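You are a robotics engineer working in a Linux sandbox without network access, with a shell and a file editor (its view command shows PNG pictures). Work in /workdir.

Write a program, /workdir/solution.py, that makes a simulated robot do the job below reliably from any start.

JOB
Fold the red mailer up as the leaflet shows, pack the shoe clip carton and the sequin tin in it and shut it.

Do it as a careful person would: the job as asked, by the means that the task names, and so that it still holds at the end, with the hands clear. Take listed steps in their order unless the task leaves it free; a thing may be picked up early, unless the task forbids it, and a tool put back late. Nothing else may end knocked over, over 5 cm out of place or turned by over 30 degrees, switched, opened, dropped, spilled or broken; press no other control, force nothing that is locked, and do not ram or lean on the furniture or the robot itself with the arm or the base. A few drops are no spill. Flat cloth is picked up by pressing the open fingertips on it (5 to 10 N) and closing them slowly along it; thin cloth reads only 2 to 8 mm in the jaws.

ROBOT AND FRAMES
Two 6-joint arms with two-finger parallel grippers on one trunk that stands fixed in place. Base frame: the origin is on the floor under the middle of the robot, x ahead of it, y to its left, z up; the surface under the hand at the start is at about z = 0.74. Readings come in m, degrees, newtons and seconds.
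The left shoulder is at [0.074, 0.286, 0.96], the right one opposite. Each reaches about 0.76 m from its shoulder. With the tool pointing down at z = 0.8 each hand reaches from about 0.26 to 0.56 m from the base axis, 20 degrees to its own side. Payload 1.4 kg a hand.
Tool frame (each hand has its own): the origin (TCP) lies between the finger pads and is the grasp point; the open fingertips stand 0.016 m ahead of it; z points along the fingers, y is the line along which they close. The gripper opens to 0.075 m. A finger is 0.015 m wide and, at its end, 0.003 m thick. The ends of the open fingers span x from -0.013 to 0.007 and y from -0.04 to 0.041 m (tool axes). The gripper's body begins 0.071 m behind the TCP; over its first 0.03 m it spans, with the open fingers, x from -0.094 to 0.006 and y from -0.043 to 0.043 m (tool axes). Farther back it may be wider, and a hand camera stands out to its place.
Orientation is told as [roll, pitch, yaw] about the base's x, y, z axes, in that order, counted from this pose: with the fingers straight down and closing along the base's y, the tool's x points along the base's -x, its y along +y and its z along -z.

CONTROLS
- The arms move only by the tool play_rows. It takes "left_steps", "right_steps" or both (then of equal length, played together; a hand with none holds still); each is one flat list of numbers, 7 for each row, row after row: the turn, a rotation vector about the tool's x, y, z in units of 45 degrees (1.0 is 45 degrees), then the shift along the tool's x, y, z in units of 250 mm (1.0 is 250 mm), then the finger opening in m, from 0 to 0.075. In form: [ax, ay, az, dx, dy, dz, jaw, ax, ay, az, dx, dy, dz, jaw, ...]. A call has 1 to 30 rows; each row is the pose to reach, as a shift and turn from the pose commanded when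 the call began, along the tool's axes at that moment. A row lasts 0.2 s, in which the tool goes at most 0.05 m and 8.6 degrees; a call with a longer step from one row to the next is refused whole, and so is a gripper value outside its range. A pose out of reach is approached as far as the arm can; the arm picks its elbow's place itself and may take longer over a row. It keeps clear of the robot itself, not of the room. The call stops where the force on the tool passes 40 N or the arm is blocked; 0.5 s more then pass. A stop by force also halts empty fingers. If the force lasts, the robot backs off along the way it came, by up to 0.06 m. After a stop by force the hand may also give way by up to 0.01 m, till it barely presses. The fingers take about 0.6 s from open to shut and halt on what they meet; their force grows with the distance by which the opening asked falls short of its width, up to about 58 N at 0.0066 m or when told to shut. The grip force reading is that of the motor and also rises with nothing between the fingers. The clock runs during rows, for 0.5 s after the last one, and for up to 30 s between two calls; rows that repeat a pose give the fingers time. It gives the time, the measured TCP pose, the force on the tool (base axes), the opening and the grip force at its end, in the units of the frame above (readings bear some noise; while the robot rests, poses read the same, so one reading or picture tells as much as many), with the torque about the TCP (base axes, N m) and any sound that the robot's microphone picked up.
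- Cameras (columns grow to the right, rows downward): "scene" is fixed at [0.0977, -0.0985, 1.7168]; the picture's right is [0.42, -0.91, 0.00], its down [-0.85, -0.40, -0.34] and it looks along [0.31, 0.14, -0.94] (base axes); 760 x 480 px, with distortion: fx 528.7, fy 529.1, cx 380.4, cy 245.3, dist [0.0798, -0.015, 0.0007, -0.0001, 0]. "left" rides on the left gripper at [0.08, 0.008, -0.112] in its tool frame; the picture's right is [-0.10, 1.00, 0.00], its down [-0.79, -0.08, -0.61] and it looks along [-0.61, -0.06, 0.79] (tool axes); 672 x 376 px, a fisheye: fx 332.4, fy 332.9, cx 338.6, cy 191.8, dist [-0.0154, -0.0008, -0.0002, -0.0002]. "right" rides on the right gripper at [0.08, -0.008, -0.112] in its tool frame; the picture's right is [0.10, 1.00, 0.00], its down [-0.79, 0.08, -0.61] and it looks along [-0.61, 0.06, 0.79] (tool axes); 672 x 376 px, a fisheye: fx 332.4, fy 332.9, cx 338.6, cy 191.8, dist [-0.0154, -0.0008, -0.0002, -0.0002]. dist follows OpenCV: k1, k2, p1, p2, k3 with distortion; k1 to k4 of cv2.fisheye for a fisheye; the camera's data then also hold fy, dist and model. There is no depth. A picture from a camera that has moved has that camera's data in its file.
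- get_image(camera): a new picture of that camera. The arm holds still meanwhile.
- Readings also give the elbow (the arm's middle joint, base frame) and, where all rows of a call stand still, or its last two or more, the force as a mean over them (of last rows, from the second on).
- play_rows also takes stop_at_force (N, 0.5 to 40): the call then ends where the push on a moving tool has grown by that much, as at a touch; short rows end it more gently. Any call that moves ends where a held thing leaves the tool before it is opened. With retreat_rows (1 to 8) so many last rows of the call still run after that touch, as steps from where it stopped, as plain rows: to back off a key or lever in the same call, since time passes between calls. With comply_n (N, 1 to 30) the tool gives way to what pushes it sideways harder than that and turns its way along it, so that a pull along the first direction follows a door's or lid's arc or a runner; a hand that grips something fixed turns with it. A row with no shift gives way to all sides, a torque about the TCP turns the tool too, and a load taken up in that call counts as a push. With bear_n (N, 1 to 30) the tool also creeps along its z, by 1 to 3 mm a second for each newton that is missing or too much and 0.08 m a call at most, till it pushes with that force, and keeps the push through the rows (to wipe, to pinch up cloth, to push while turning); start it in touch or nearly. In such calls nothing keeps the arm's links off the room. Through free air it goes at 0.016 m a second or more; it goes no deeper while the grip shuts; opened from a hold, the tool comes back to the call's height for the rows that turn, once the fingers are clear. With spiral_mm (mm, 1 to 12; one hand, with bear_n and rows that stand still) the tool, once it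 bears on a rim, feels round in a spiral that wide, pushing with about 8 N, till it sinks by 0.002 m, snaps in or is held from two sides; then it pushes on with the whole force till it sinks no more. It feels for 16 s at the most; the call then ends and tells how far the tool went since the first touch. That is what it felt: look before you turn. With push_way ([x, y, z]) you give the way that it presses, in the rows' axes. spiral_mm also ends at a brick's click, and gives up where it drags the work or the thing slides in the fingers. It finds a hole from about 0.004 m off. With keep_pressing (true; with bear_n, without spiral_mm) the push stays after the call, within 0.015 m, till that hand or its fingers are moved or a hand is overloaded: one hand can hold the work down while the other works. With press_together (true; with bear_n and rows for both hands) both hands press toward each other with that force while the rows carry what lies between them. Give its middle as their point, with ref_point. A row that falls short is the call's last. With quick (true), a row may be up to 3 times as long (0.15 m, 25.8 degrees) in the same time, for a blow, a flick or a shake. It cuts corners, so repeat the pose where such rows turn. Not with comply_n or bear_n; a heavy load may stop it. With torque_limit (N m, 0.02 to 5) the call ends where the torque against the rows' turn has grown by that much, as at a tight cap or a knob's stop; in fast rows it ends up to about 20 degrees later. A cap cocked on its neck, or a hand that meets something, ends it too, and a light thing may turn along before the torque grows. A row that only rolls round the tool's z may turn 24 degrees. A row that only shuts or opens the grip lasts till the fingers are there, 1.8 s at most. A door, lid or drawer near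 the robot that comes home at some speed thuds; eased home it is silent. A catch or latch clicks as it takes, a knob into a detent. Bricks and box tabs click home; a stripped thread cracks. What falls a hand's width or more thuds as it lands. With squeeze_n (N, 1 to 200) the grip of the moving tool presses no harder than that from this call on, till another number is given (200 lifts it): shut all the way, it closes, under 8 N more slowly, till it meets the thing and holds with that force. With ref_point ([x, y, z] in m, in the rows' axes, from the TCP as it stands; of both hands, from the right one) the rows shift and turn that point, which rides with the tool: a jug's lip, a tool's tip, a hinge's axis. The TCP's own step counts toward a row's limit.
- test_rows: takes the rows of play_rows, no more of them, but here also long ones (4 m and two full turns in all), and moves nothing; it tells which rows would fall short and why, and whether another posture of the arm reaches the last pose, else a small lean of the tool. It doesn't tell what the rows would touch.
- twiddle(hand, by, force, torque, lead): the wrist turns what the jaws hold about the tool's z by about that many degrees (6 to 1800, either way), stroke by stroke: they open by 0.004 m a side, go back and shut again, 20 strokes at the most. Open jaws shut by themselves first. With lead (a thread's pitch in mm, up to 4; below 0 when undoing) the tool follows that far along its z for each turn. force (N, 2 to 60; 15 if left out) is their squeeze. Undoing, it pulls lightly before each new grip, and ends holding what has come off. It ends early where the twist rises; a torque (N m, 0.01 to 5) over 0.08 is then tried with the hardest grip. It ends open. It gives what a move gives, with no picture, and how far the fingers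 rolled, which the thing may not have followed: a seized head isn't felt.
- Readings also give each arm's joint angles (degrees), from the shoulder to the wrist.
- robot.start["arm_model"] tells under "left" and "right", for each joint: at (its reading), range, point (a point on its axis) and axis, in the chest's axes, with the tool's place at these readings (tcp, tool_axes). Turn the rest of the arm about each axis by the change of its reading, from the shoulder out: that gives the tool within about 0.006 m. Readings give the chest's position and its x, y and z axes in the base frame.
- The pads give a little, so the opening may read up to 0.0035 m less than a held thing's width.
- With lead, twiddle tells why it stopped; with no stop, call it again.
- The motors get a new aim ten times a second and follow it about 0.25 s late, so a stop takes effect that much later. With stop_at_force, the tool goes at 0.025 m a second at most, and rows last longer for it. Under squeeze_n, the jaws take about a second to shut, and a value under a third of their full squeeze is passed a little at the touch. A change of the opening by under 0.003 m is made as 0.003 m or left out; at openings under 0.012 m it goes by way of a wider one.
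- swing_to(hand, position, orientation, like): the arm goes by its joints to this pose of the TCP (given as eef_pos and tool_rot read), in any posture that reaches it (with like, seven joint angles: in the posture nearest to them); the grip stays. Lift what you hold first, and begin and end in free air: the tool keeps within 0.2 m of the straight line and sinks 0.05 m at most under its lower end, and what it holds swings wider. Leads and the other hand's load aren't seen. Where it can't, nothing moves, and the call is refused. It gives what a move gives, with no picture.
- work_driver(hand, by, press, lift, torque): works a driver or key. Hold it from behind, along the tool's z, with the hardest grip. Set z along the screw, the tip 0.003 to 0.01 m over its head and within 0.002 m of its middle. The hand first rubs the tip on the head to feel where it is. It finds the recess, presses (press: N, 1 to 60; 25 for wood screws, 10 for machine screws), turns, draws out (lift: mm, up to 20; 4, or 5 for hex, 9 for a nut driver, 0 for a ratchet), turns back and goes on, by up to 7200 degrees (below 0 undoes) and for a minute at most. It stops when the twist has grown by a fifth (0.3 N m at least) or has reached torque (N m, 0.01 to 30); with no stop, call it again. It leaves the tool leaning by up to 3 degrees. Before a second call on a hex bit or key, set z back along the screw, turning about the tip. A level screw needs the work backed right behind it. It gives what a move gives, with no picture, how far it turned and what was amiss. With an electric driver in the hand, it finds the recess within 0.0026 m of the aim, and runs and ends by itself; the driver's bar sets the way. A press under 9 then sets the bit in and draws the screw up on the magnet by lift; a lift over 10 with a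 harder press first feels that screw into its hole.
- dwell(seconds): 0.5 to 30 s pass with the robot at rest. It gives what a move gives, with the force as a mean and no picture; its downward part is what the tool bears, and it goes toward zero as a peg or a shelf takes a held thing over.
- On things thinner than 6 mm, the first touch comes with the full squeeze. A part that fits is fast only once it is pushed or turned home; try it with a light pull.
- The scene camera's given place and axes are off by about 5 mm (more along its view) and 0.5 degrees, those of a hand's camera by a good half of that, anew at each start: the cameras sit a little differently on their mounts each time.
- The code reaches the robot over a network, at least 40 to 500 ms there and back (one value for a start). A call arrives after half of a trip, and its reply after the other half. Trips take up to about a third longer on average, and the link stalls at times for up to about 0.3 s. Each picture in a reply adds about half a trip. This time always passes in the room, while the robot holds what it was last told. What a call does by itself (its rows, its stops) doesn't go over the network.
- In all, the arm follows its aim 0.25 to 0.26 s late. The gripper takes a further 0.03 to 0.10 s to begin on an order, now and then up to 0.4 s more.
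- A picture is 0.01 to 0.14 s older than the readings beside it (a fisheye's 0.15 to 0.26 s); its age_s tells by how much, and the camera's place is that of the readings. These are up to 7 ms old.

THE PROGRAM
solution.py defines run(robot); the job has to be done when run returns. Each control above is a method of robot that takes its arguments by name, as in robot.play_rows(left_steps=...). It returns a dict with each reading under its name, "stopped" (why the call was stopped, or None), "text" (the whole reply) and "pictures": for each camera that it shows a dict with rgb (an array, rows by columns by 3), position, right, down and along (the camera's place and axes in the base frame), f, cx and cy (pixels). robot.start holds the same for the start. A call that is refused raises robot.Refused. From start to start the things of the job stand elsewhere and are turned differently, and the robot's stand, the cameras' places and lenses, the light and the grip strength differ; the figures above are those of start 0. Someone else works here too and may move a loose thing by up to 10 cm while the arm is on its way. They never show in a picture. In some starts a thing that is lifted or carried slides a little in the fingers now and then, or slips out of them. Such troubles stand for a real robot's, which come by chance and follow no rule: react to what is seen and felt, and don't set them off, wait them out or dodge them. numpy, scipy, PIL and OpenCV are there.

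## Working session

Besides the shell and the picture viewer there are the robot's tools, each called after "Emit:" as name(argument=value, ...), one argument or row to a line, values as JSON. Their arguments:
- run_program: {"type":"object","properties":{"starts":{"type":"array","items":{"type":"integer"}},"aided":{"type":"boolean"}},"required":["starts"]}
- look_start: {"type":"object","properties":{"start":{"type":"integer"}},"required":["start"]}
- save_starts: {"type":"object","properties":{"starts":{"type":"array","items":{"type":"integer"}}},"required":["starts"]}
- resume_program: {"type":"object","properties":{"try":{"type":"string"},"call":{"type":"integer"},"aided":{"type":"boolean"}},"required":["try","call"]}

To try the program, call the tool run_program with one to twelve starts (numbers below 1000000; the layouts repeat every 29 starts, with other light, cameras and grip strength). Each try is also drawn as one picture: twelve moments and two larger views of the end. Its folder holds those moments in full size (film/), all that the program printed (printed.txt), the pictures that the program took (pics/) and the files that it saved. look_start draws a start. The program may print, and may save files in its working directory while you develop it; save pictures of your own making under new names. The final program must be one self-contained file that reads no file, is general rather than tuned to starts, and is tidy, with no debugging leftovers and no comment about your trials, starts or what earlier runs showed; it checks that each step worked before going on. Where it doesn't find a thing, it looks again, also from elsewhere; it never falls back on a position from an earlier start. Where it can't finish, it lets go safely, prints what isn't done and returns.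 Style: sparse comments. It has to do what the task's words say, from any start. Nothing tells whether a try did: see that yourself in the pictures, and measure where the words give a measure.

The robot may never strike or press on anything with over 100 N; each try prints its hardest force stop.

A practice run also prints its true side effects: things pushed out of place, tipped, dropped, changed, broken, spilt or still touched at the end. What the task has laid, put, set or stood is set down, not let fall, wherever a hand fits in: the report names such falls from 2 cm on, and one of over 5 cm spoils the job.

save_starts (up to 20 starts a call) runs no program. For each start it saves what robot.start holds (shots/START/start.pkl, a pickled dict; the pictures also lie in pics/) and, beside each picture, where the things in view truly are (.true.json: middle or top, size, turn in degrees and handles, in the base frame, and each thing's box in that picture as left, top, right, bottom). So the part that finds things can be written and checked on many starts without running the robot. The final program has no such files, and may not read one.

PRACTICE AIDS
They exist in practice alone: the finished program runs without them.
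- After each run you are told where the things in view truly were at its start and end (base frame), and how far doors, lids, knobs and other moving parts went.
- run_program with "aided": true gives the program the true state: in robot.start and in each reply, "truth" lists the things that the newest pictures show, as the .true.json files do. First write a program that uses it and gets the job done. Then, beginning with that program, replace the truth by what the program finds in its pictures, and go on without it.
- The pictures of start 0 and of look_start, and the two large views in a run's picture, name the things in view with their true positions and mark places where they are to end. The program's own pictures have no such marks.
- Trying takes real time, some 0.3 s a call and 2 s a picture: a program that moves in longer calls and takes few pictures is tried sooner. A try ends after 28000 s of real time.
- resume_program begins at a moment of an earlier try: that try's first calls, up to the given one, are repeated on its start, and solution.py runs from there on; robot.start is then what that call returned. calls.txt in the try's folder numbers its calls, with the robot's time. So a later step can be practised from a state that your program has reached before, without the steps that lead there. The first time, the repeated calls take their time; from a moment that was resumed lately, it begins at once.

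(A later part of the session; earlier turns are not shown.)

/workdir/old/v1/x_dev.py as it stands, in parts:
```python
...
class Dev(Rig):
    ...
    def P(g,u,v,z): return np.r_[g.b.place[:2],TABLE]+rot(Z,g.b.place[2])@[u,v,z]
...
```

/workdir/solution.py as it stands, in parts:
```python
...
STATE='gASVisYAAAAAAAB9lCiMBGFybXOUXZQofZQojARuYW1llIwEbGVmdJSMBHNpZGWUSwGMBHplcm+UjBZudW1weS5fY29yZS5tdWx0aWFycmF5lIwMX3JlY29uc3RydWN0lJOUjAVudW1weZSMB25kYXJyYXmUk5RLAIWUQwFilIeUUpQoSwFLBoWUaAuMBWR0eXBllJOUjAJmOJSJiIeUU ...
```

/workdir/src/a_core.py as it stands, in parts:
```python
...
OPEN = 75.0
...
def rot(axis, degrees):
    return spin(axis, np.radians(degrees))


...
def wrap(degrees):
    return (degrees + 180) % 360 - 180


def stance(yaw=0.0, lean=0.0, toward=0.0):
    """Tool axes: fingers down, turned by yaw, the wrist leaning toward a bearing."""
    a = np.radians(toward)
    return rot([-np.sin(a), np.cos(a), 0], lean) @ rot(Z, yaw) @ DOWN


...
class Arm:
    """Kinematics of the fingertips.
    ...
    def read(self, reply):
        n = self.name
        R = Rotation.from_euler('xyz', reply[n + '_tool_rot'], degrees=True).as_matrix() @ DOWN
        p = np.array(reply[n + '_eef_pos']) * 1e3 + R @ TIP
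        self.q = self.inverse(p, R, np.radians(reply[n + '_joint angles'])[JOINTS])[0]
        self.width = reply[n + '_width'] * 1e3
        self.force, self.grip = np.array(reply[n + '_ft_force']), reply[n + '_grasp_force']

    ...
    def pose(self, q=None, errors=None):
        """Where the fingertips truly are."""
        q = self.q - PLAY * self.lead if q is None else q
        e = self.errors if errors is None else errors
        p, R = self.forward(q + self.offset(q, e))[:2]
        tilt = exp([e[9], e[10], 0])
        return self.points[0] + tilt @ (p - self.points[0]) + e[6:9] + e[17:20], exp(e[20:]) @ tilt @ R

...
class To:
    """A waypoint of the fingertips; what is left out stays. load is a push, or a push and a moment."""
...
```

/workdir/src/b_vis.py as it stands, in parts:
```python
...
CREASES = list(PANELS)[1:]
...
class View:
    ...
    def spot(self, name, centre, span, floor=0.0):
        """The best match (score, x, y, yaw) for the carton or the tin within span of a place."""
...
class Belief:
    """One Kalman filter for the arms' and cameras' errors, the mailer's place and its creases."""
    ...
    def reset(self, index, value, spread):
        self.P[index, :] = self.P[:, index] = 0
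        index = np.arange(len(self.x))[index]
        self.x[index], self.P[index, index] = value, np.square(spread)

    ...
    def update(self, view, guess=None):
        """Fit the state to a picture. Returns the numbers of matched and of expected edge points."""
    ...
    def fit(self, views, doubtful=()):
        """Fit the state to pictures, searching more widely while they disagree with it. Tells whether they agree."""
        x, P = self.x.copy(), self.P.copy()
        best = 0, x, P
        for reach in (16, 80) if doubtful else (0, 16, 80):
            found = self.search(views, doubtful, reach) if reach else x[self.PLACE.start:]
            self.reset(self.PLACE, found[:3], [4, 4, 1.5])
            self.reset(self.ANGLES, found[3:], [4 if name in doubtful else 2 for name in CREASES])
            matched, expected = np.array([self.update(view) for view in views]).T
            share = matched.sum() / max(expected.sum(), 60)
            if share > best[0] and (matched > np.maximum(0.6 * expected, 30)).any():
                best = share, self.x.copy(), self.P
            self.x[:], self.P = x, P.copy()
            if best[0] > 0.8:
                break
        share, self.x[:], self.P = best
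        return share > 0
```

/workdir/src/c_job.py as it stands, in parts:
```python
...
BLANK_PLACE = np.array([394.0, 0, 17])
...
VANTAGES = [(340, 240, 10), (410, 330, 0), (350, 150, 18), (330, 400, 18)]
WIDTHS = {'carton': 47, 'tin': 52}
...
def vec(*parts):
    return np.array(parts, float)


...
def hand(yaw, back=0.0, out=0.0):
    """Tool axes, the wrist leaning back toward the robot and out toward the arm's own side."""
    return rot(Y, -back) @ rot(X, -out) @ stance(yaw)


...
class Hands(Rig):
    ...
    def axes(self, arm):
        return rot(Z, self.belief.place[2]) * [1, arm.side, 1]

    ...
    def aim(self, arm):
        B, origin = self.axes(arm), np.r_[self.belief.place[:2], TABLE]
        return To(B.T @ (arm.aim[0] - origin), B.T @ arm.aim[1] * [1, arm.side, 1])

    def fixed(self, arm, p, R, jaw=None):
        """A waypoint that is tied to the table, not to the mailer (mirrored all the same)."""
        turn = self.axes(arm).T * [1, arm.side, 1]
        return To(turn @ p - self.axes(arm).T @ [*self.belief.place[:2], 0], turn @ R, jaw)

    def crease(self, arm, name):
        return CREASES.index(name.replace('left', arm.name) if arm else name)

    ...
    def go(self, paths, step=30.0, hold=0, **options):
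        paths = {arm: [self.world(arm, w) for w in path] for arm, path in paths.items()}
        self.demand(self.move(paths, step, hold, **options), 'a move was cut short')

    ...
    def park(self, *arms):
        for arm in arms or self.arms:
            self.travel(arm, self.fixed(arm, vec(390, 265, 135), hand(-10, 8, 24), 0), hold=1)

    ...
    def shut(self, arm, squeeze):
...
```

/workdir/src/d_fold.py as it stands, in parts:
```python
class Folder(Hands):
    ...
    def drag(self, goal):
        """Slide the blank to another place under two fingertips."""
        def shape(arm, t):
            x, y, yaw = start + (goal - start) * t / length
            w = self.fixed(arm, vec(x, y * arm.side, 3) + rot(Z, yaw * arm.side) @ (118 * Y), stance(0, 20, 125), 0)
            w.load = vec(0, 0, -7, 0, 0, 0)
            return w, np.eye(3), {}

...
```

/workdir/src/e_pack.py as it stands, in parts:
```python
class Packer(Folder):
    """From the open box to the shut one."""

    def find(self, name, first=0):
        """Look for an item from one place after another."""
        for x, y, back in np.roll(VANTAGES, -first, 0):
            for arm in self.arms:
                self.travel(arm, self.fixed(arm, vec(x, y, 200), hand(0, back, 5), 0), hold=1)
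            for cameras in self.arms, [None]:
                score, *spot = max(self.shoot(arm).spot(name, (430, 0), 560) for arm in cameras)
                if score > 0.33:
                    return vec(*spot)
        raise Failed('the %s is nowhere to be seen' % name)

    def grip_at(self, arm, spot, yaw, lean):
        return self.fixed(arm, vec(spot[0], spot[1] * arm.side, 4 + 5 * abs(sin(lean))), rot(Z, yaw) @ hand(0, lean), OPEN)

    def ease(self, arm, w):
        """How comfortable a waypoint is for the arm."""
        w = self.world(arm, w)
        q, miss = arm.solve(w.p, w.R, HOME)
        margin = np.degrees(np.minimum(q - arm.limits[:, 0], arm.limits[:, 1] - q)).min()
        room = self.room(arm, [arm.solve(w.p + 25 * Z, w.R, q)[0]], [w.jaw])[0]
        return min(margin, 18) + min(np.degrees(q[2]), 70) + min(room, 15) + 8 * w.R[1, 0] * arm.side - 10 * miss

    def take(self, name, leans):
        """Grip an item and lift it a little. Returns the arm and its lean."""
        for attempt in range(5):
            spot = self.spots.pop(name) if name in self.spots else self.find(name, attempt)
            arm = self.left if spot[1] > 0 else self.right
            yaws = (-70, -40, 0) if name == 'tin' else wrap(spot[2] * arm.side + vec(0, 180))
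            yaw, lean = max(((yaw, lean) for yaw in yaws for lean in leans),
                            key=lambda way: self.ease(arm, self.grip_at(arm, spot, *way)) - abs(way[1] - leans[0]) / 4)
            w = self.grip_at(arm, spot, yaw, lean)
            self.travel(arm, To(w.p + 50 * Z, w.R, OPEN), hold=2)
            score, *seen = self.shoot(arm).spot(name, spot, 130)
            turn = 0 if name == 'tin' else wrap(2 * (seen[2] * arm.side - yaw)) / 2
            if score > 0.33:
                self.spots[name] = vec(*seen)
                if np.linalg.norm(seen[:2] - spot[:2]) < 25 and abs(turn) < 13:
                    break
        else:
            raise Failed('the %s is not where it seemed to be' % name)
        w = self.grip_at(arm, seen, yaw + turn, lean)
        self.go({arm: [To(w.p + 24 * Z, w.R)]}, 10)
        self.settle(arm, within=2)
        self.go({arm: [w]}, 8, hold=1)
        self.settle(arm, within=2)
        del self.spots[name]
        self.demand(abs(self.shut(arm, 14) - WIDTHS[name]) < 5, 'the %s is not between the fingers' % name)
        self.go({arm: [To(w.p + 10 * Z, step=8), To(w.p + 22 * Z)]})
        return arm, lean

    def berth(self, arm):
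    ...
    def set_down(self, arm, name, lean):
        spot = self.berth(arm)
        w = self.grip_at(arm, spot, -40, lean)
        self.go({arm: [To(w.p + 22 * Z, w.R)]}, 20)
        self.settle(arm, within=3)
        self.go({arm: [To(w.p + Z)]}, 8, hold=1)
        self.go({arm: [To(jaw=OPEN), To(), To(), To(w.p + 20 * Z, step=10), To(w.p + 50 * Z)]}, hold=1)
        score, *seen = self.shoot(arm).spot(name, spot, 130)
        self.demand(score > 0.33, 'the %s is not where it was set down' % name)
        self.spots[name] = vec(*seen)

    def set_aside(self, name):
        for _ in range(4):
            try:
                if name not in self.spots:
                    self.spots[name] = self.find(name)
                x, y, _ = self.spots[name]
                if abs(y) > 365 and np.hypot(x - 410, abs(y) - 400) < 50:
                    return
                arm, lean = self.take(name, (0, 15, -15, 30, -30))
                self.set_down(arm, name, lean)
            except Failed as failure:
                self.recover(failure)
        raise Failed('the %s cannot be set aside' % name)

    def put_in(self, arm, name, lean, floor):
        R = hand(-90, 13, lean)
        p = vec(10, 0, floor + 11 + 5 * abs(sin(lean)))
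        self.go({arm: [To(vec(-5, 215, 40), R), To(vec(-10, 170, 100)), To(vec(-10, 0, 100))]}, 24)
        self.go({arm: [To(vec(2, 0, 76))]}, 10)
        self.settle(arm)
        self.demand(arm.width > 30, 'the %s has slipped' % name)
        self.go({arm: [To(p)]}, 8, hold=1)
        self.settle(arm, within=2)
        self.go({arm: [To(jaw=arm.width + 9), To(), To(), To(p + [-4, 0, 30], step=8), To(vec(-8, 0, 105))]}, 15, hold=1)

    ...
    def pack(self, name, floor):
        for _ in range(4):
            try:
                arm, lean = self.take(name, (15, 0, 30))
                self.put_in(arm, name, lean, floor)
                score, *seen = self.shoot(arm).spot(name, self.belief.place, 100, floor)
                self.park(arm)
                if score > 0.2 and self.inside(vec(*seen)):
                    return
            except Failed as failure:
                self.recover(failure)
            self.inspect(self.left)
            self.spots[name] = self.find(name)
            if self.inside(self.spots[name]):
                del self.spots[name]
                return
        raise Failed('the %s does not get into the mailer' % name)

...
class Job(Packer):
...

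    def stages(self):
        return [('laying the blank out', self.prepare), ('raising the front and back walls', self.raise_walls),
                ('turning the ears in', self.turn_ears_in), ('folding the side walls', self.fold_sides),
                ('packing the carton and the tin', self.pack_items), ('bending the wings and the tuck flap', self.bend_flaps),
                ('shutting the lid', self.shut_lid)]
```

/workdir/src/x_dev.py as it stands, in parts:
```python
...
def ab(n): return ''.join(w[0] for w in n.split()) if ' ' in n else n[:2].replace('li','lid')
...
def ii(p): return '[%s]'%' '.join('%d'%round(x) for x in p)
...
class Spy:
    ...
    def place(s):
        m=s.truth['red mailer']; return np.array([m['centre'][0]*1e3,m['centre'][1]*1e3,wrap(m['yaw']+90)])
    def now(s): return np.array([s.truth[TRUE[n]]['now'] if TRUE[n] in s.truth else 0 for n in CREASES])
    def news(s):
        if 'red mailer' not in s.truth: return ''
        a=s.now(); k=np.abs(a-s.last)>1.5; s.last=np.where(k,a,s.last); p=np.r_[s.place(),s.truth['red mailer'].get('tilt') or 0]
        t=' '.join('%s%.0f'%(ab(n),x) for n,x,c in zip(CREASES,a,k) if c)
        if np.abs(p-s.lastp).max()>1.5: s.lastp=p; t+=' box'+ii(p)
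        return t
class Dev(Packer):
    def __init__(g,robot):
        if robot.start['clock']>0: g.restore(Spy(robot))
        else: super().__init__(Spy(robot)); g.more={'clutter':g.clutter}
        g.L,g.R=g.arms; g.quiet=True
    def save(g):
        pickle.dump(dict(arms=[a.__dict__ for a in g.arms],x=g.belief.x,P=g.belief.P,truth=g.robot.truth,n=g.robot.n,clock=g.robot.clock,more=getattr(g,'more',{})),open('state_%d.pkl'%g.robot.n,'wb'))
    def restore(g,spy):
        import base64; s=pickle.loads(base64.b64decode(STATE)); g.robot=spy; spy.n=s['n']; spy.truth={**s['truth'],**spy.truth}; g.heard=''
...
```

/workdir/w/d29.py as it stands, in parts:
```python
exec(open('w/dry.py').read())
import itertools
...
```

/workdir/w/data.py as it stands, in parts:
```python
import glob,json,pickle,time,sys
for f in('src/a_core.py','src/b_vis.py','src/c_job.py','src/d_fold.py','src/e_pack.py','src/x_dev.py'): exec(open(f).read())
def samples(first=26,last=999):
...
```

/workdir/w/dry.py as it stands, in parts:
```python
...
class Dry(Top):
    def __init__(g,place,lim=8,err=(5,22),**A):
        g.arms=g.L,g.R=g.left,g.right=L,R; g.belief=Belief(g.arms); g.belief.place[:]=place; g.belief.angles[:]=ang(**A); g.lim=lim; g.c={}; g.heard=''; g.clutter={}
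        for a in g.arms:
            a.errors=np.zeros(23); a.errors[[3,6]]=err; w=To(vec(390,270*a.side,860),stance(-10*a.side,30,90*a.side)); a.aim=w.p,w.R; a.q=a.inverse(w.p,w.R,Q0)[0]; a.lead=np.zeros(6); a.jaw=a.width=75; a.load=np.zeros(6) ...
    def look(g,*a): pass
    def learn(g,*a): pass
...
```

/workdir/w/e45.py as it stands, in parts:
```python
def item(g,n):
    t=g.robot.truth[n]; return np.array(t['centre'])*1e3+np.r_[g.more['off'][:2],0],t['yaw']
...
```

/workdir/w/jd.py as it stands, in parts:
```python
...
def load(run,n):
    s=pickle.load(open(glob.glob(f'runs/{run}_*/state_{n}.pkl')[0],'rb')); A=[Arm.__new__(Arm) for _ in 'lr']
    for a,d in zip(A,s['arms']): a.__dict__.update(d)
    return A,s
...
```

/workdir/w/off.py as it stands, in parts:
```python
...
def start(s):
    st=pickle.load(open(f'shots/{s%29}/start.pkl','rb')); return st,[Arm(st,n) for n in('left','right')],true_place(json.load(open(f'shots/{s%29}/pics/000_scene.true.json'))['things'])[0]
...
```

```bash
cd /workdir && cat > src/f_run.py <<'EOF'


def run(robot):
    job = Job(robot)
    stages = job.stages()
    try:
        while stages:
            stages[0][1]()
            del stages[0]
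    except (Failed, robot.Refused) as failure:
        print('Stopped: %s. Not done: %s.' % (failure, '; '.join(name for name, _ in stages)))
        job.give_up()
    else:
        print('The mailer is folded, packed and shut.')
EOF
python - <<'EOF'
import re
s=open('src/x_dev.py').read()
head=s[:s.index('class Dev(')]
new='''class Dev(Job):
    fix=True; quiet=True; keep=True
    def __init__(g,robot):
        if robot.start['clock']>0: g.restore(Spy(robot))
        else: super().__init__(Spy(robot)); g.off=None
        g.L,g.R=g.arms
    def save(g):
        rest={k:v for k,v in g.__dict__.items() if k in('spots','off')}
        pickle.dump(dict(arms=[a.__dict__ for a in g.arms],x=g.belief.x,P=g.belief.P,truth=g.robot.truth,n=g.robot.n,clock=g.robot.clock,rest=rest,locked=[a.name for a in g.locked]),open('state_%d.pkl'%g.robot.n,'wb'))
    def restore(g,spy):
        import base64; s=pickle.loads(base64.b64decode(STATE)); g.robot=spy; spy.n=s['n']; spy.truth={**s['truth'],**spy.truth}; g.heard=''
        g.left,g.right=g.arms=[Arm.__new__(Arm) for _ in 'lr']; g.spots={}; g.carried=None; g.off=s.get('more',{}).get('off'); g.__dict__.update(s.get('rest',{}))
        for a,d in zip(g.arms,s['arms']): a.__dict__.update(d)
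        g.locked={a for a in g.arms if a.name in s.get('locked',())}
        g.belief=Belief(g.arms); g.belief.x[:]=s['x']; g.belief.P=s['P']
        if abs(s['clock']-spy.clock)>2: print('CLOCK',s['clock'],spy.clock)
    def where(g):
        f=sys._getframe(2); o=[]
        while f and f.f_code.co_name!='run':
            if f.f_code.co_name not in('go','wait','move','look','tell','see','sweep','settle','travel','shut','shoot','<listcomp>','<genexpr>','demand'): o.append(f.f_code.co_name)
            f=f.f_back
        return o[0] if o else 'run'
    def tell(g,tag,arms=(),force=False):
        t=''; news=g.robot.news(); heard=re.sub(r'stops so far: \\d+, the hardest at \\d+ N','',g.heard[getattr(g,'told',0) if len(g.heard)>=getattr(g,'told',0) else 0:]).strip()[:130]
        for a in arms:
            e=g.axes(a).T@(a.pose()[0]-a.aim[0]); t+=' %s%se%s'%(a.name[0],ii(g.aim(a).p),ii(e))+(' MISS%.0f'%a.miss if getattr(a,'miss',0)>1 else '')+(' w%.1f'%a.width if abs(a.width-a.jaw)>2 else '')
            force|=np.abs(e).max()>9 or getattr(a,'miss',0)>1
        g.save()
        if news or heard or force or not g.quiet: print('#%d %s%s | %s %s'%(g.robot.n,tag,t,news,heard))
        g.told=len(g.heard)
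        if hasattr(g,'watch') and np.abs(g.robot.place()-g.watch[0]).max()>g.watch[1]: del g.watch; raise Stop('box moved')
    def move(g,paths,*a,**k):
        ok=super().move(paths,*a,**k); g.tell(g.where(),list(paths)); return ok
    def wait(g,s=.5): super().wait(s); g.tell('wait')
    def shoot(g,arm):
        v=super().shoot(arm); b=g.belief
        g.robot.shots.append(dict(n=g.robot.n,name=arm.name if arm else 'scene',where=g.where(),x=b.x.copy(),P=b.P.copy(),arms=[(a.q,a.lead,a.width) for a in g.arms],loads=[a.load for a in g.arms],truth=copy.deepcopy(g.robot.truth),fresh=g.robot.fresh,now=g.robot.now()))
        pickle.dump(g.robot.shots,open('shots.pkl','wb')); spot=v.spot
        def told(name,*a):
            r=spot(name,*a); t=g.robot.item(name)
            print('#%d %s spot %s %s %.2f %s err%s'%(g.robot.n,g.where(),arm.name[0] if arm else 's',name,r[0],ii(r[1:]),'' if t is None else ii(np.r_[r[1:3]-t[:2],wrap(2*(r[3]-t[2]))/2*(name!='tin')]))); return r
        v.spot=told; return v
    def compare(g,tag,ok=True):
        b=g.belief
        if 'red mailer' not in g.robot.truth: g.tell(tag+ii(b.place)+ii(b.angles),force=True); return ok
        off=b.place-g.robot.place(); da=b.angles-g.robot.now(); jump=0*off if g.off is None else off-g.off
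        bad=np.abs(jump*[1,1,2]).max()>7 or not ok; wrong=(np.abs(da)>np.where([n.endswith(('top','inner')) for n in CREASES],25,10))
        g.tell('%s %s off%s %s'%(tag,'' if ok else 'NOFIT',off,' '.join('%s%+.0f'%(ab(n),d) for n,d in zip(CREASES,da) if abs(d)>4))+(' WRONG' if bad or wrong.any() else ''),force=True)
        if g.fix and g.off is not None:
            if bad: b.reset(b.PLACE,g.robot.place()+g.off,[2,2,1])
            for i in np.nonzero(wrong)[0]: b.reset([b.ANGLES.start+i],g.robot.now()[i],2)
            ok=True
        if not bad: g.off=off
        g.save(); return ok
    def see(g,arms,doubtful):
        t=time.process_time(); n=len(g.robot.shots); ok=super().see(arms,doubtful)
        for s in g.robot.shots[n:]: s['group']=n; s['doubtful']=[CREASES[g.crease(arms[0],name)] for name in doubtful]
        pickle.dump(g.robot.shots,open('shots.pkl','wb'))
        return g.compare('%s see%.2f t%.0f'%(g.where(),g.belief.share,time.process_time()-t),ok)
    def calibrate(g,*a):
        super().calibrate(*a); g.off=None; g.compare('calibrated '+str([a.errors[:6] for a in g.arms]).replace('array',''))
    def demand(g,c,t):
        if not c: print('#%d DEMAND %s:'%(g.robot.n,g.where()),t,g.robot.text[-150:] if 'short' in t else '')
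        if not c and getattr(g,'strict',False): raise Stop(t)
        super().demand(c,t)
    def play_stages(g,a=0,b=9):
        try:
            for name,f in g.stages()[a:b]:
                print('== #%d t%.0f %s'%(g.robot.n,g.robot.clock,name)); f()
        except (Failed,Stop) as e: print('FAILED',e)
        print('== #%d t%.0f end'%(g.robot.n,g.robot.clock),ii(g.robot.place()) if g.robot.truth else '',ii(g.robot.now()))
class Stop(Exception): pass
'''
head=head.replace("    def now(s)","    def item(s,n):\n        for k,t in s.truth.items():\n            if k.endswith(n): return np.array([t['centre'][0]*1e3,t['centre'][1]*1e3,t.get('yaw') or 0])\n    def now(s)")
open('src/x_dev.py','w').write(head+new)
s=open('src/b_vis.py').read()
s=s.replace("        share, self.x[:], self.P = best\n        return share > 0","        self.share, self.x[:], self.P = best\n        return self.share > 0")
open('src/b_vis.py','w').write(s)
EOF
python - <<'EOF'
import pickle,json,glob
f=sorted(glob.glob('/workdir/shots/9/pics/*.true.json'))[0]
d=json.load(open(f))
for t in (d if isinstance(d,list) else d.get('things',d)):
    if 'mailer ' not in t['name']: print(t)
EOF
cat w/des.py | head -40; cat w/data.py
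```

```text
{'name': 'red mailer', 'centre': [0.381, 0.036, 0.741], 'size': [0.176, 0.103, 0.003], 'yaw': -85.0, 'tilt': 0, 'foot_top_z': [0.74, 0.743], 'box': [181, 75, 336, 181]}
{'name': 'shoe clip carton', 'centre': [0.395, -0.337, 0.748], 'size': [0.095, 0.048, 0.017], 'yaw': -159.0, 'tilt': 0, 'foot_top_z': [0.74, 0.757], 'box': [43, 150, 84, 201]}
{'name': 'sequin tin', 'centre': [0.462, 0.338, 0.748], 'size': [0.053, 0.053, 0.017], 'yaw': -87.0, 'tilt': 0, 'foot_top_z': [0.74, 0.757], 'box': [469, 143, 508, 182]}
exec(open('w/off.py').read())
st,(L,R),_=start(27)
def frames(a,q):
    p,Rt,ax,pt=a.forward(q); s=a.side; fw=s*ax[4]
    F=[(p,Rt*[1,s,1]),(pt[5],np.c_[fw,np.cross(-Rt[:,2],fw)*s,-Rt[:,2]]),(pt[3],np.c_[fw,ax[3]*s,np.cross(fw,ax[3])])]
    d=pt[3]-pt[2]; d/=np.linalg.norm(d); F.append((pt[2],np.c_[d,ax[3]*s,np.cross(d,ax[3])]))
    return F
C0=[('fing',0,1,[4,1,-3],[0,12,-70],4),('slope',0,1,[-2,1,-4],[-68,10,-62],4),('rackA',0,2,[-4,34,-86],[-84,34,-86],10),('rackB',0,0,[-3,-33,-86],[-3,33,-86],10),('rackC',0,0,[-84,-33,-86],[-84,33,-86],10),
('motor',0,0,[-44,0,-115],[-44,0,-170],29),('cam',0,0,[82,2,-137],[82,10,-137],16),('stalk',0,0,[0,0,-132],[70,6,-132],9),
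('l5',1,0,[1,5,35],[42,6,31],34),('l4',2,0,[79,-2,-85],[78,0,-55],26),('l4b',2,0,[5,-11,-5],[-20,22,20],38),('l4c',2,0,[0,0,0],[63,10,-15],18),('fore',3,0,[17,-30,45],[230,10,15],30)]
def caps(a,q,jaw):
    F=frames(a,q); o=[]
    for n,f,k,p0,p1,r in C0:
        for s in((1,-1) if k else (1,)):
            o.append((n,*[F[f][0]+F[f][1]@(np.multiply(p,[1,s,1])+Y*jaw/2*s*(k==1)) for p in(p0,p1)],r))
    return [x[0] for x in o],*[np.array([x[i] for x in o]) for i in(1,2,3)]
def seg(a,b,c,d):
    u,v,w=b-a,d-c,a-c; A_=(u*u).sum(-1)+1e-6;B_=(u*v).sum(-1);C_=(v*v).sum(-1)+1e-6;D_=(u*w).sum(-1);E_=(v*w).sum(-1)
    s=np.clip((B_*E_-C_*D_)/(A_*C_-B_*B_+1e-3),0,1); t=np.clip((B_*s+E_)/C_,0,1); s=np.clip((B_*t-D_)/A_,0,1)
    return np.linalg.norm(w+s[...,None]*u-t[...,None]*v,axis=-1)
def gap(c1,c2):
    n,a,b,r=c1; m,c,d,s=c2; D=seg(a[:,None],b[:,None],c[None],d[None])-r[:,None]-s; k=D.argmin()
    return D.min(),n[k//len(m)]+'/'+m[k%len(m)]
Q0=np.radians([30,40,90,40,80,0])
def ik(a,place,uvz,s,q=Q0):
    B=rot(Z,place[2]); Rt=B@(stance(*s) if len(np.shape(s))==1 else s); p=np.r_[place[:2],TABLE]+B@np.array(uvz,float)
    q,m=a.inverse(p,Rt,q,.02)
    return q,(np.degrees(np.minimum(q-a.limits[:,0],a.limits[:,1]-q).min()) if m<1 else -m),p,Rt
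def cloud(p,Rt,jaw,side):
    o=[]
    for k,h in enumerate(hand_hulls(p,Rt,jaw,side)):
        if k==2: hs=[h[:8],h[8:]]
        elif k>2: hs=[h[:8],h[4:]]
        else: hs=[h]
        for h in hs:
            f=np.linspace(0,1,7)[:,None,None,None]; i,j=np.triu_indices(len(h),1)
            o.append((h[i]*f[:,0]+h[j]*(1-f[:,0])).reshape(-1,3))
    return np.concatenate(o)
def angles(**k):
    a=np.zeros(16)
import glob,json,pickle,time,sys
for f in('src/a_core.py','src/b_vis.py','src/c_job.py','src/d_fold.py','src/e_pack.py','src/x_dev.py'): exec(open(f).read())
def samples(first=26,last=999):
    for r in sorted(glob.glob('runs/*/shots.pkl')):
        d=r[:-10]; no=int(d[5:8])
        if not first<=no<=last: continue
        S=pickle.load(open(r,'rb')); pics=sorted(glob.glob(d+'/pics/*.png'),key=lambda f:int(f.split('/')[-1].split('_')[0]))[-len(S):]
        st=pickle.load(open('shots/%d/start.pkl'%(int(d.split('start')[1])%29),'rb')); 
        for s,f in zip(S,pics):
            if s['name'] in f: yield d[5:8],st,s,f
def setup(st,s,f):
    arms=[Arm(st,n) for n in('left','right')]; b=Belief(arms); b.x[:]=s['x']; b.P=s['P'].copy()
    for a,t in zip(arms,s['arms']): a.q,a.lead,a.width=t[:3]; a.load=t[3] if len(t)>3 else a.load
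    p=json.load(open(f[:-3]+'json')); p['rgb']=cv2.imread(f)[...,::-1]
    m=s['truth']['red mailer']; place=np.array([m['centre'][0]*1e3,m['centre'][1]*1e3,wrap(m['yaw']+90)])
    return b,View(p,{'left':arms[0],'right':arms[1]}.get(s['name'])),place,s['now']
```

```bash
cd /workdir && python - <<'EOF'
s=open('src/e_pack.py').read()
s=s.replace('''    """From the open box to the shut one."""

''','''    """From the open box to the shut one."""

    def __init__(self, robot):
        super().__init__(robot)
        self.carried = None

    def withdraw(self):
        """An item that is still in a hand is put back on the table first."""
        carried, self.carried = self.carried, None
        if carried and carried[0].width > 30:
            arm, name, lean = carried
            p, berth = self.aim(arm).p, self.grip_at(arm, self.berth(arm), 0, 0).p
            self.go({arm: [To(vec(*p[:2], 105)), To(vec(*berth[:2], 105))]}, 15)
            self.set_down(arm, name, lean)
        super().withdraw()

''')
s=s.replace('''        self.go({arm: [To(w.p + 10 * Z, step=8), To(w.p + 22 * Z)]})
        return arm, lean
''','''        self.carried = arm, name, lean
        self.go({arm: [To(w.p + 10 * Z, step=8), To(w.p + 22 * Z)]})
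        return self.carried
''')
s=s.replace('''"""Grip an item and lift it a little. Returns the arm and its lean."""''','''"""Grip an item and lift it a little."""''')
s=s.replace('''        self.go({arm: [To(jaw=OPEN), To(), To(), To(w.p + 20 * Z, step=10), To(w.p + 50 * Z)]}, hold=1)
''','''        self.carried = None
        self.go({arm: [To(jaw=OPEN), To(), To(), To(w.p + 20 * Z, step=10), To(w.p + 50 * Z)]}, hold=1)
''')
s=s.replace('''        self.go({arm: [To(jaw=arm.width + 9),''','''        self.carried = None
        self.go({arm: [To(jaw=arm.width + 9),''')
s=s.replace('''                arm, lean = self.take(name, (0, 15, -15, 30, -30))
                self.set_down(arm, name, lean)
''','''                self.set_down(*self.take(name, (0, 15, -15, 30, -30)))
''')
s=s.replace('''                arm, lean = self.take(name, (15, 0, 30))
''','''                arm, _, lean = self.take(name, (15, 0, 30))
''')
s=s.replace('''    def set_aside(self, name):
        for _ in range(4):''','''    def set_aside(self, name):
        for _ in range(5):''')
s=s.replace('''                if abs(y) > 365 and np.hypot(x - 410, abs(y) - 400) < 50:
''','''                if abs(y) > 365 and abs(x - 410) < 40:
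''')
s=s.replace('''    def stages(self):
''','''    def give_up(self):
        try:
            self.withdraw()
            self.park()
        except (Failed, self.robot.Refused) as failure:
            print('The hands stay where they are: %s.' % failure)

    def stages(self):
''')
open('src/e_pack.py','w').write(s)
s=open('w/dry.py').read()
s=s.replace("g.clutter={}","g.spots={}; g.locked=set(); g.carried=None").replace("def look(g,*a): pass","def look(g,*a,**k): pass\n    def see(g,*a,**k): return True")
open('w/dry.py','w').write(s)
EOF
cat > w/d30.py <<'EOF'
exec(open('w/dry.py').read())
class V:
    def __init__(s,g): s.g=g
    def spot(s,name,c,*a): return (1,*s.g.items[name])
def shoot(g,arm): return V(g)
Dry.shoot=shoot
Dry.shut=lambda g,a,s: (setattr(a,'jaw',0),setattr(a,'width',50 if s==14 else 2.5),a.width)[-1]
Belief.absorb=lambda s,v: None
import json
for n in map(int,sys.argv[1:]):
    T={t['name'].split()[-1] if t['name']!='red mailer' else 'm':t for t in json.load(open('shots/%d/pics/000_scene.true.json'%n))+json.load(open('shots/%d/pics/000_left.true.json'%n))+json.load(open('shots/%d/pics/000_right.true.json'%n))}
    if not all(k in T for k in('m','tin','carton')): print(n,'missing'); continue
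    P=lambda t,d=0: np.array([t['centre'][0]*1e3,t['centre'][1]*1e3,wrap(t['yaw']+d)])
    g=Dry(P(T['m'],90)); g.items={k:P(T[k]) for k in('tin','carton')}; print('==',n,ii(g.belief.place),{k:ii(v) for k,v in g.items.items()})
    x,y,back=VANTAGES[0]; g.go({arm:[g.fixed(arm,vec(x,y,200),hand(0,back,5),OPEN)] for arm in g.arms})
    g.calibrate((20, 130, 120, 0, 10, 90), (60, 120, 90, 30, 35, 110), (-20, 110, 60, -30, 45, 80),(-40, 135, 70, -85, 5, 90))
    for name in WIDTHS:
        g.spots[name]=g.find(name)
        x,y,_=g.spots[name]
        if abs(y)>365 and abs(x-410)<40: continue
        c=g.take(name,(0,15,-15,30,-30)); g.items[name]=vec(*g.berth(c[0]),-40*c[0].side); g.set_down(*c); print(' ',name,c[2],ii(g.items[name]))
    g.park(); g.drag(BLANK_PLACE); g.park()
EOF
ls shots/9/pics; python w/d30.py 0 1 2 3 4 5 6 7 2>&1 | cut -c1-220
```

```text
000_left.json
000_left.png
000_left.true.json
000_right.json
000_right.png
000_right.true.json
000_scene.json
000_scene.png
000_scene.true.json
Traceback (most recent call last):
  File "/workdir/w/d30.py", line 11, in <module>
    T={t['name'].split()[-1] if t['name']!='red mailer' else 'm':t for t in json.load(open('shots/%d/pics/000_scene.true.json'%n))+json.load(open('shots/%d/pics/000_left.true.json'%n))+json.load(open('shots/%d/pics/000_r
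                                                                            ~~~~~~~~~~~~~~~~~~~~~~~~~~~~~~~~~~~~~~~~~~~~~~~~~~~~~~^~~~~~~~~~~~~~~~~~~~~~~~~~~~~~~~~~~~~~~~~~~~~~~~~~~~~~
TypeError: unsupported operand type(s) for +: 'dict' and 'dict'
```

```bash
cd /workdir && python -c "
import json; print(list(json.load(open('shots/9/pics/000_scene.true.json'))))" && python - <<'EOF'
s=open('/workdir/w/d30.py').read()
a=s.index("for t in json.load"); b=s.index("}\n    if not all")
s=s[:a]+"for c in('scene','left','right') for t in json.load(open('shots/%d/pics/000_%s.true.json'%(n,c)))['things']"+s[b:]
open('/workdir/w/d30.py','w').write(s)
EOF
python w/d30.py 0 1 2 3 4 5 6 7 2>&1 | cut -c1-220
```

```text
['time_s', 'things']
== 0 [334 -85 10] {'tin': '[370 195 -64]', 'carton': '[344 -351 165]'}
  carton 0 [410 -385 40]
  tin 0 [410 385 -40]
  route drag:55 l n18 t0.1 room 99..-7..-7
drag:59 l body-11@[0 118 3] tip-lo0@[0 118 3]
drag:59 r tip-ro0@[0 118 3]
  sweep26 l body1
drag:62 r tip-ba0@[88 44 3]
== 1 [305 20 -14] {'tin': '[393 295 -112]', 'carton': '[412 -326 68]'}
  carton 0 [410 -385 40]
  tin 0 [410 385 -40]
  route drag:55 r n16 t0.0 room 88..-43..-43
drag:59 l tip-lo0@[0 118 3]
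drag:59 r body-47@[0 118 3] tip-ro0@[0 118 3]
  sweep27 r body-8
drag:62 l tip-lo0@[30 103 3]
drag:62 r tip-rw0@[152 99 3]
== 2 [435 -92 -11] {'tin': '[481 206 -104]', 'carton': '[517 -404 -3]'}
calibrate:34 l ext38@[-6 133 130]
  route take:51 r n13 t0.0 room 56..-31..-31
  carton 30 [410 -385 40]
  tin 0 [410 385 -40]
drag:59 l tip-lo0@[0 118 3]
drag:59 r tip-ro0@[0 118 3]
== 3 [429 121 -19] {'tin': '[465 395 -94]', 'carton': '[463 -220 52]'}
calibrate:34 r ext43@[71 146 130]
  carton 0 [410 -385 40]
  tin 0 [410 398 -40]
drag:59 l tip-lo0@[0 118 3]
drag:59 r tip-ro0@[0 118 3]
drag:62 l tip-fr0@[-63 -30 3]
== 4 [475 -55 39] {'tin': '[507 264 -60]', 'carton': '[548 -405 -132]'}
calibrate:34 l ext48@[70 110 130]
  route take:51 r n20 t0.1 room 52..-38..-38
  carton 15 [410 -385 40]
  tin 0 [410 385 -40]
drag:59 l tip-lo0@[0 118 3]
drag:59 r tip-ro0@[0 118 3]
drag:62 l tip-li0@[16 203 3]
drag:62 r tip-fr0@[-73 16 3]
== 5 [474 -1 -21] {'tin': '[493 251 -76]', 'carton': '[481 -412 129]'}
  route take:51 r n12 t0.0 room 54..0..0
  carton 30 [410 -385 40]
  tin 0 [410 385 -40]
drag:59 l tip-lo0@[0 118 3]
drag:59 r tip-ro0@[0 118 3]
drag:62 r tip-ro0@[-2 121 3]
== 6 [481 -85 0] {'tin': '[539 191 -94]', 'carton': '[569 -346 46]'}
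calibrate:34 l ext36@[-21 130 130]
calibrate:34 l ext49@[-14 128 117]
  route take:51 r n21 t0.1 room 52..-6..-6
  carton 15 [410 -385 40]
  tin 15 [410 385 -40]
drag:59 l tip-lo0@[0 118 3]
drag:59 r tip-ro0@[0 118 3]
drag:62 r tip-fr0@[-53 28 3]
== 7 [392 59 -1] {'tin': '[476 313 -119]', 'carton': '[505 -282 -129]'}
  carton 0 [410 -385 40]
  tin 0 [410 385 -40]
drag:59 l tip-lo0@[0 118 3]
drag:59 r tip-ro0@[0 118 3]
drag:62 r tip-ri0@[39 171 3]
```

```bash
cd /workdir && python - <<'EOF'
import json,numpy as np
for n in range(29):
    T={t['name']:t for c in('scene','left','right') for t in json.load(open('shots/%d/pics/000_%s.true.json'%(n,c)))['things'] if 'mailer ' not in t['name']}
    if n==0: print({k:t['size'] for k,t in T.items()})
    print(n,' '.join('%s(%d,%d,%d)'%(k.split()[-1][:4],t['centre'][0]*1e3,t['centre'][1]*1e3,t['yaw']) for k,t in T.items() if k!='red mailer'))
EOF
```

```text
{'red mailer': [0.176, 0.103, 0.003], 'shoe clip carton': [0.095, 0.048, 0.017], 'sequin tin': [0.053, 0.053, 0.017]}
0 cart(344,-351,165) tin(370,195,-64)
1 cart(412,-326,68) tin(393,295,-112)Traceback (most recent call last):
  File "<stdin>", line 5, in <module>
  File "<stdin>", line 5, in <genexpr>
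KeyError: 'yaw'
```

```bash
cd /workdir && python - <<'EOF'
import json,numpy as np
S={}
for n in range(29):
    T={t['name']:t for c in('scene','left','right') for t in json.load(open('shots/%d/pics/000_%s.true.json'%(n,c)))['things'] if 'mailer ' not in t['name']}
    S.update({k:t.get('size') for k,t in T.items()})
    print(n,' '.join('%s(%d,%d,%d)'%(k.split()[-1][:4],t['centre'][0]*1e3,t['centre'][1]*1e3,t.get('yaw',0)) for k,t in T.items() if k!='red mailer'))
print(S)
EOF
```

```text
0 cart(344,-351,165) tin(370,195,-64)
1 cart(412,-326,68) tin(393,295,-112)
2 cart(517,-404,-3) tin(481,206,-104) napk(691,461,0)
3 cart(463,-220,52) tin(465,395,-94) tub(670,-542,0) t-sh(680,-545,0)
4 cart(548,-405,-132) tin(507,264,-60)
5 cart(481,-412,129) tin(493,251,-76) napk(691,511,0)
6 cart(569,-346,46) tin(539,191,-94)
7 cart(505,-282,-129) tin(476,313,-119) napk(690,611,0)
8 cart(424,-365,110) tin(445,215,-113)
9 cart(395,-337,-159) tin(462,338,-87)
10 cart(477,-355,-98) tin(507,218,-77)
11 cart(530,-300,-31) tin(498,303,-63)
12 cart(482,-505,-138) tin(446,175,-97) napk(691,461,0)
13 cart(516,-354,-148) tin(497,255,-104)
14 cart(359,-271,-92) tin(401,363,-82)
15 cart(451,-297,67) tin(421,323,-93)
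16 cart(434,-329,158) tin(464,335,-70)
17 cart(483,-359,161) tin(458,248,-83)
18 cart(460,-330,160) tin(469,316,-79)
19 cart(393,-347,107) tin(396,259,-75)
20 cart(514,-321,-44) tin(516,252,-116)
21 cart(501,-304,-144) tin(552,377,-61)
22 cart(437,-381,172) tin(457,228,-68)
23 cart(412,-420,-164) tin(442,244,-65)
24 cart(492,-345,-6) tin(473,285,-121)
25 cart(427,-261,-15) tin(466,338,-84)
26 cart(510,-447,-150) tin(477,259,-126)
27 cart(442,-406,-102) tin(474,296,-107)
28 cart(497,-279,21) tin(463,408,-69)
{'red mailer': [0.176, 0.103, 0.003], 'shoe clip carton': [0.095, 0.048, 0.017], 'sequin tin': [0.053, 0.053, 0.017], 'napkin': None, 'laundry tub': [0.32, 0.26, 0.09], 'blue t-shirt': None}
```

```bash
cd /workdir && python - <<'EOF'
import cv2,numpy as np
ims=[cv2.resize(cv2.imread('shots/%d/pics/000_right.png'%n),(504,282),interpolation=cv2.INTER_AREA) for n in (2,4,6,12,26,13)]
cv2.imwrite('w/m0.png',np.vstack([np.hstack(ims[:3]),np.hstack(ims[3:])]))
EOF
```

```text
(no output)
```

View /workdir/w/m0.png

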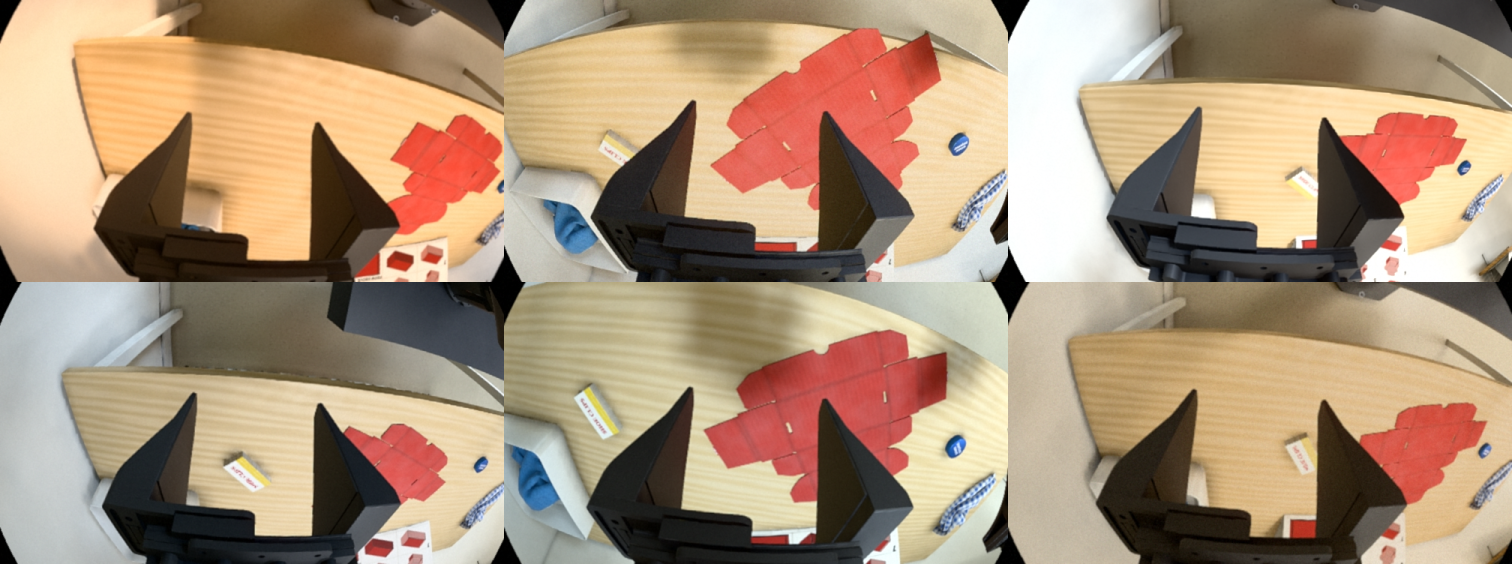

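```bash
cd /workdir && python - <<'EOF'
s=open('src/d_fold.py').read()
s=s.replace('''            w = self.fixed(arm, vec(x, y * arm.side, 3) + rot(Z, yaw * arm.side) @ (118 * Y), stance(0, 20, 125), 0)
''','''            p = vec(x, y * arm.side, 3) + rot(Z, yaw * arm.side) @ (118 * Y)
            w = self.fixed(arm, p, hand(-20, np.interp(p[0], [270, 380, 500], [-18, 6, 18]), 16), 0)
''')
open('src/d_fold.py','w').write(s)
EOF
python w/d30.py $(seq 0 28) 2>&1 | grep -v "tip-[a-z]*0@[^ ]* [^ ]* [^ ]*$" | grep -v "^  \(carton\|tin\) 0 .410 .\?385" | cut -c1-200
```

```text
== 0 [334 -85 10] {'tin': '[370 195 -64]', 'carton': '[344 -351 165]'}
== 1 [305 20 -14] {'tin': '[393 295 -112]', 'carton': '[412 -326 68]'}
== 2 [435 -92 -11] {'tin': '[481 206 -104]', 'carton': '[517 -404 -3]'}
calibrate:34 l ext38@[-6 133 130]
  route take:51 r n13 t0.0 room 56..-31..-31
  carton 30 [410 -385 40]
== 3 [429 121 -19] {'tin': '[465 395 -94]', 'carton': '[463 -220 52]'}
calibrate:34 r ext43@[71 146 130]
  tin 0 [410 398 -40]
== 4 [475 -55 39] {'tin': '[507 264 -60]', 'carton': '[548 -405 -132]'}
calibrate:34 l ext48@[70 110 130]
  route take:51 r n20 t0.1 room 52..-38..-38
  carton 15 [410 -385 40]
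== 5 [474 -1 -21] {'tin': '[493 251 -76]', 'carton': '[481 -412 129]'}
  route take:51 r n12 t0.0 room 54..0..0
  carton 30 [410 -385 40]
== 6 [481 -85 0] {'tin': '[539 191 -94]', 'carton': '[569 -346 46]'}
calibrate:34 l ext36@[-21 130 130]
calibrate:34 l ext49@[-14 128 117]
  route take:51 r n21 t0.1 room 52..-6..-6
  carton 15 [410 -385 40]
  tin 15 [410 385 -40]
== 7 [392 59 -1] {'tin': '[476 313 -119]', 'carton': '[505 -282 -129]'}
== 8 [344 -78 -15] {'tin': '[445 215 -113]', 'carton': '[424 -365 110]'}
  carton -30 [410 -385 40]
== 9 [381 36 5] {'tin': '[462 338 -87]', 'carton': '[395 -337 -159]'}
== 10 [474 -57 -22] {'tin': '[507 218 -77]', 'carton': '[477 -355 -98]'}
calibrate:34 l ext47@[-62 115 130]
== 11 [476 -13 21] {'tin': '[498 303 -63]', 'carton': '[530 -300 -31]'}
  carton 15 [410 -385 40]
== 12 [479 -153 -23] {'tin': '[446 175 -97]', 'carton': '[482 -505 -138]'}
calibrate:34 l ext34@[-93 170 130]
calibrate:34 l ext47@[-86 171 117]
  route take:51 r n22 t0.2 room 38..-22..-22
set_down:80 r ext33@[92 301 27]
  carton -15 [410 -427 40]
  route find:24 r n17 t0.1 room -0..-0..39
== 13 [474 -22 9] {'tin': '[497 255 -104]', 'carton': '[516 -354 -148]'}
  route take:51 r n21 t0.1 room 50..1..1
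== 14 [327 -20 -23] {'tin': '[401 363 -82]', 'carton': '[359 -271 -92]'}
== 15 [344 13 29] {'tin': '[421 323 -93]', 'carton': '[451 -297 67]'}
== 16 [361 74 31] {'tin': '[464 335 -70]', 'carton': '[434 -329 158]'}
  carton 15 [410 -385 40]
== 17 [435 -45 6] {'tin': '[458 248 -83]', 'carton': '[483 -359 161]'}
  route take:51 r n11 t0.0 room 55..4..4
  carton 30 [410 -385 40]
== 18 [391 64 6] {'tin': '[469 316 -79]', 'carton': '[460 -330 160]'}
  carton 30 [410 -385 40]
== 19 [432 -6 -16] {'tin': '[396 259 -75]', 'carton': '[393 -347 107]'}
  carton -15 [410 -385 40]
== 20 [417 18 -26] {'tin': '[516 252 -116]', 'carton': '[514 -321 -44]'}
  carton 30 [410 -385 40]
== 21 [487 84 -20] {'tin': '[552 377 -61]', 'carton': '[501 -304 -144]'}
calibrate:34 r ext37@[19 131 130]
calibrate:34 r ext49@[25 128 117]
  tin 30 [410 385 -40]
== 22 [352 -65 25] {'tin': '[457 228 -68]', 'carton': '[437 -381 172]'}
drag:63 r tip-ba1@[49 76 3]
== 23 [427 -97 -48] {'tin': '[442 244 -65]', 'carton': '[412 -420 -164]'}
calibrate:34 l ext45@[-88 107 130]
== 24 [436 -59 -8] {'tin': '[473 285 -121]', 'carton': '[492 -345 -6]'}
calibrate:34 l ext50@[2 132 130]
  route take:51 r n19 t0.1 room 51..-0..-0
== 25 [406 47 -27] {'tin': '[466 338 -84]', 'carton': '[427 -261 -15]'}
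== 26 [452 -48 31] {'tin': '[477 259 -126]', 'carton': '[510 -447 -150]'}
  route take:51 r n15 t0.0 room 54..-42..-42
  carton 30 [410 -385 40]
== 27 [446 -19 -1] {'tin': '[474 296 -107]', 'carton': '[442 -406 -102]'}
== 28 [401 121 -32] {'tin': '[463 408 -69]', 'carton': '[497 -279 21]'}
  tin 0 [410 387 -40]
```

```bash
cd /workdir && cat > w/e49.py <<'EOF'
def run(robot):
    g=Dev(robot); g.play_stages(0,1)
EOF
./mk w/e49.py
```

```text
(no output)
```

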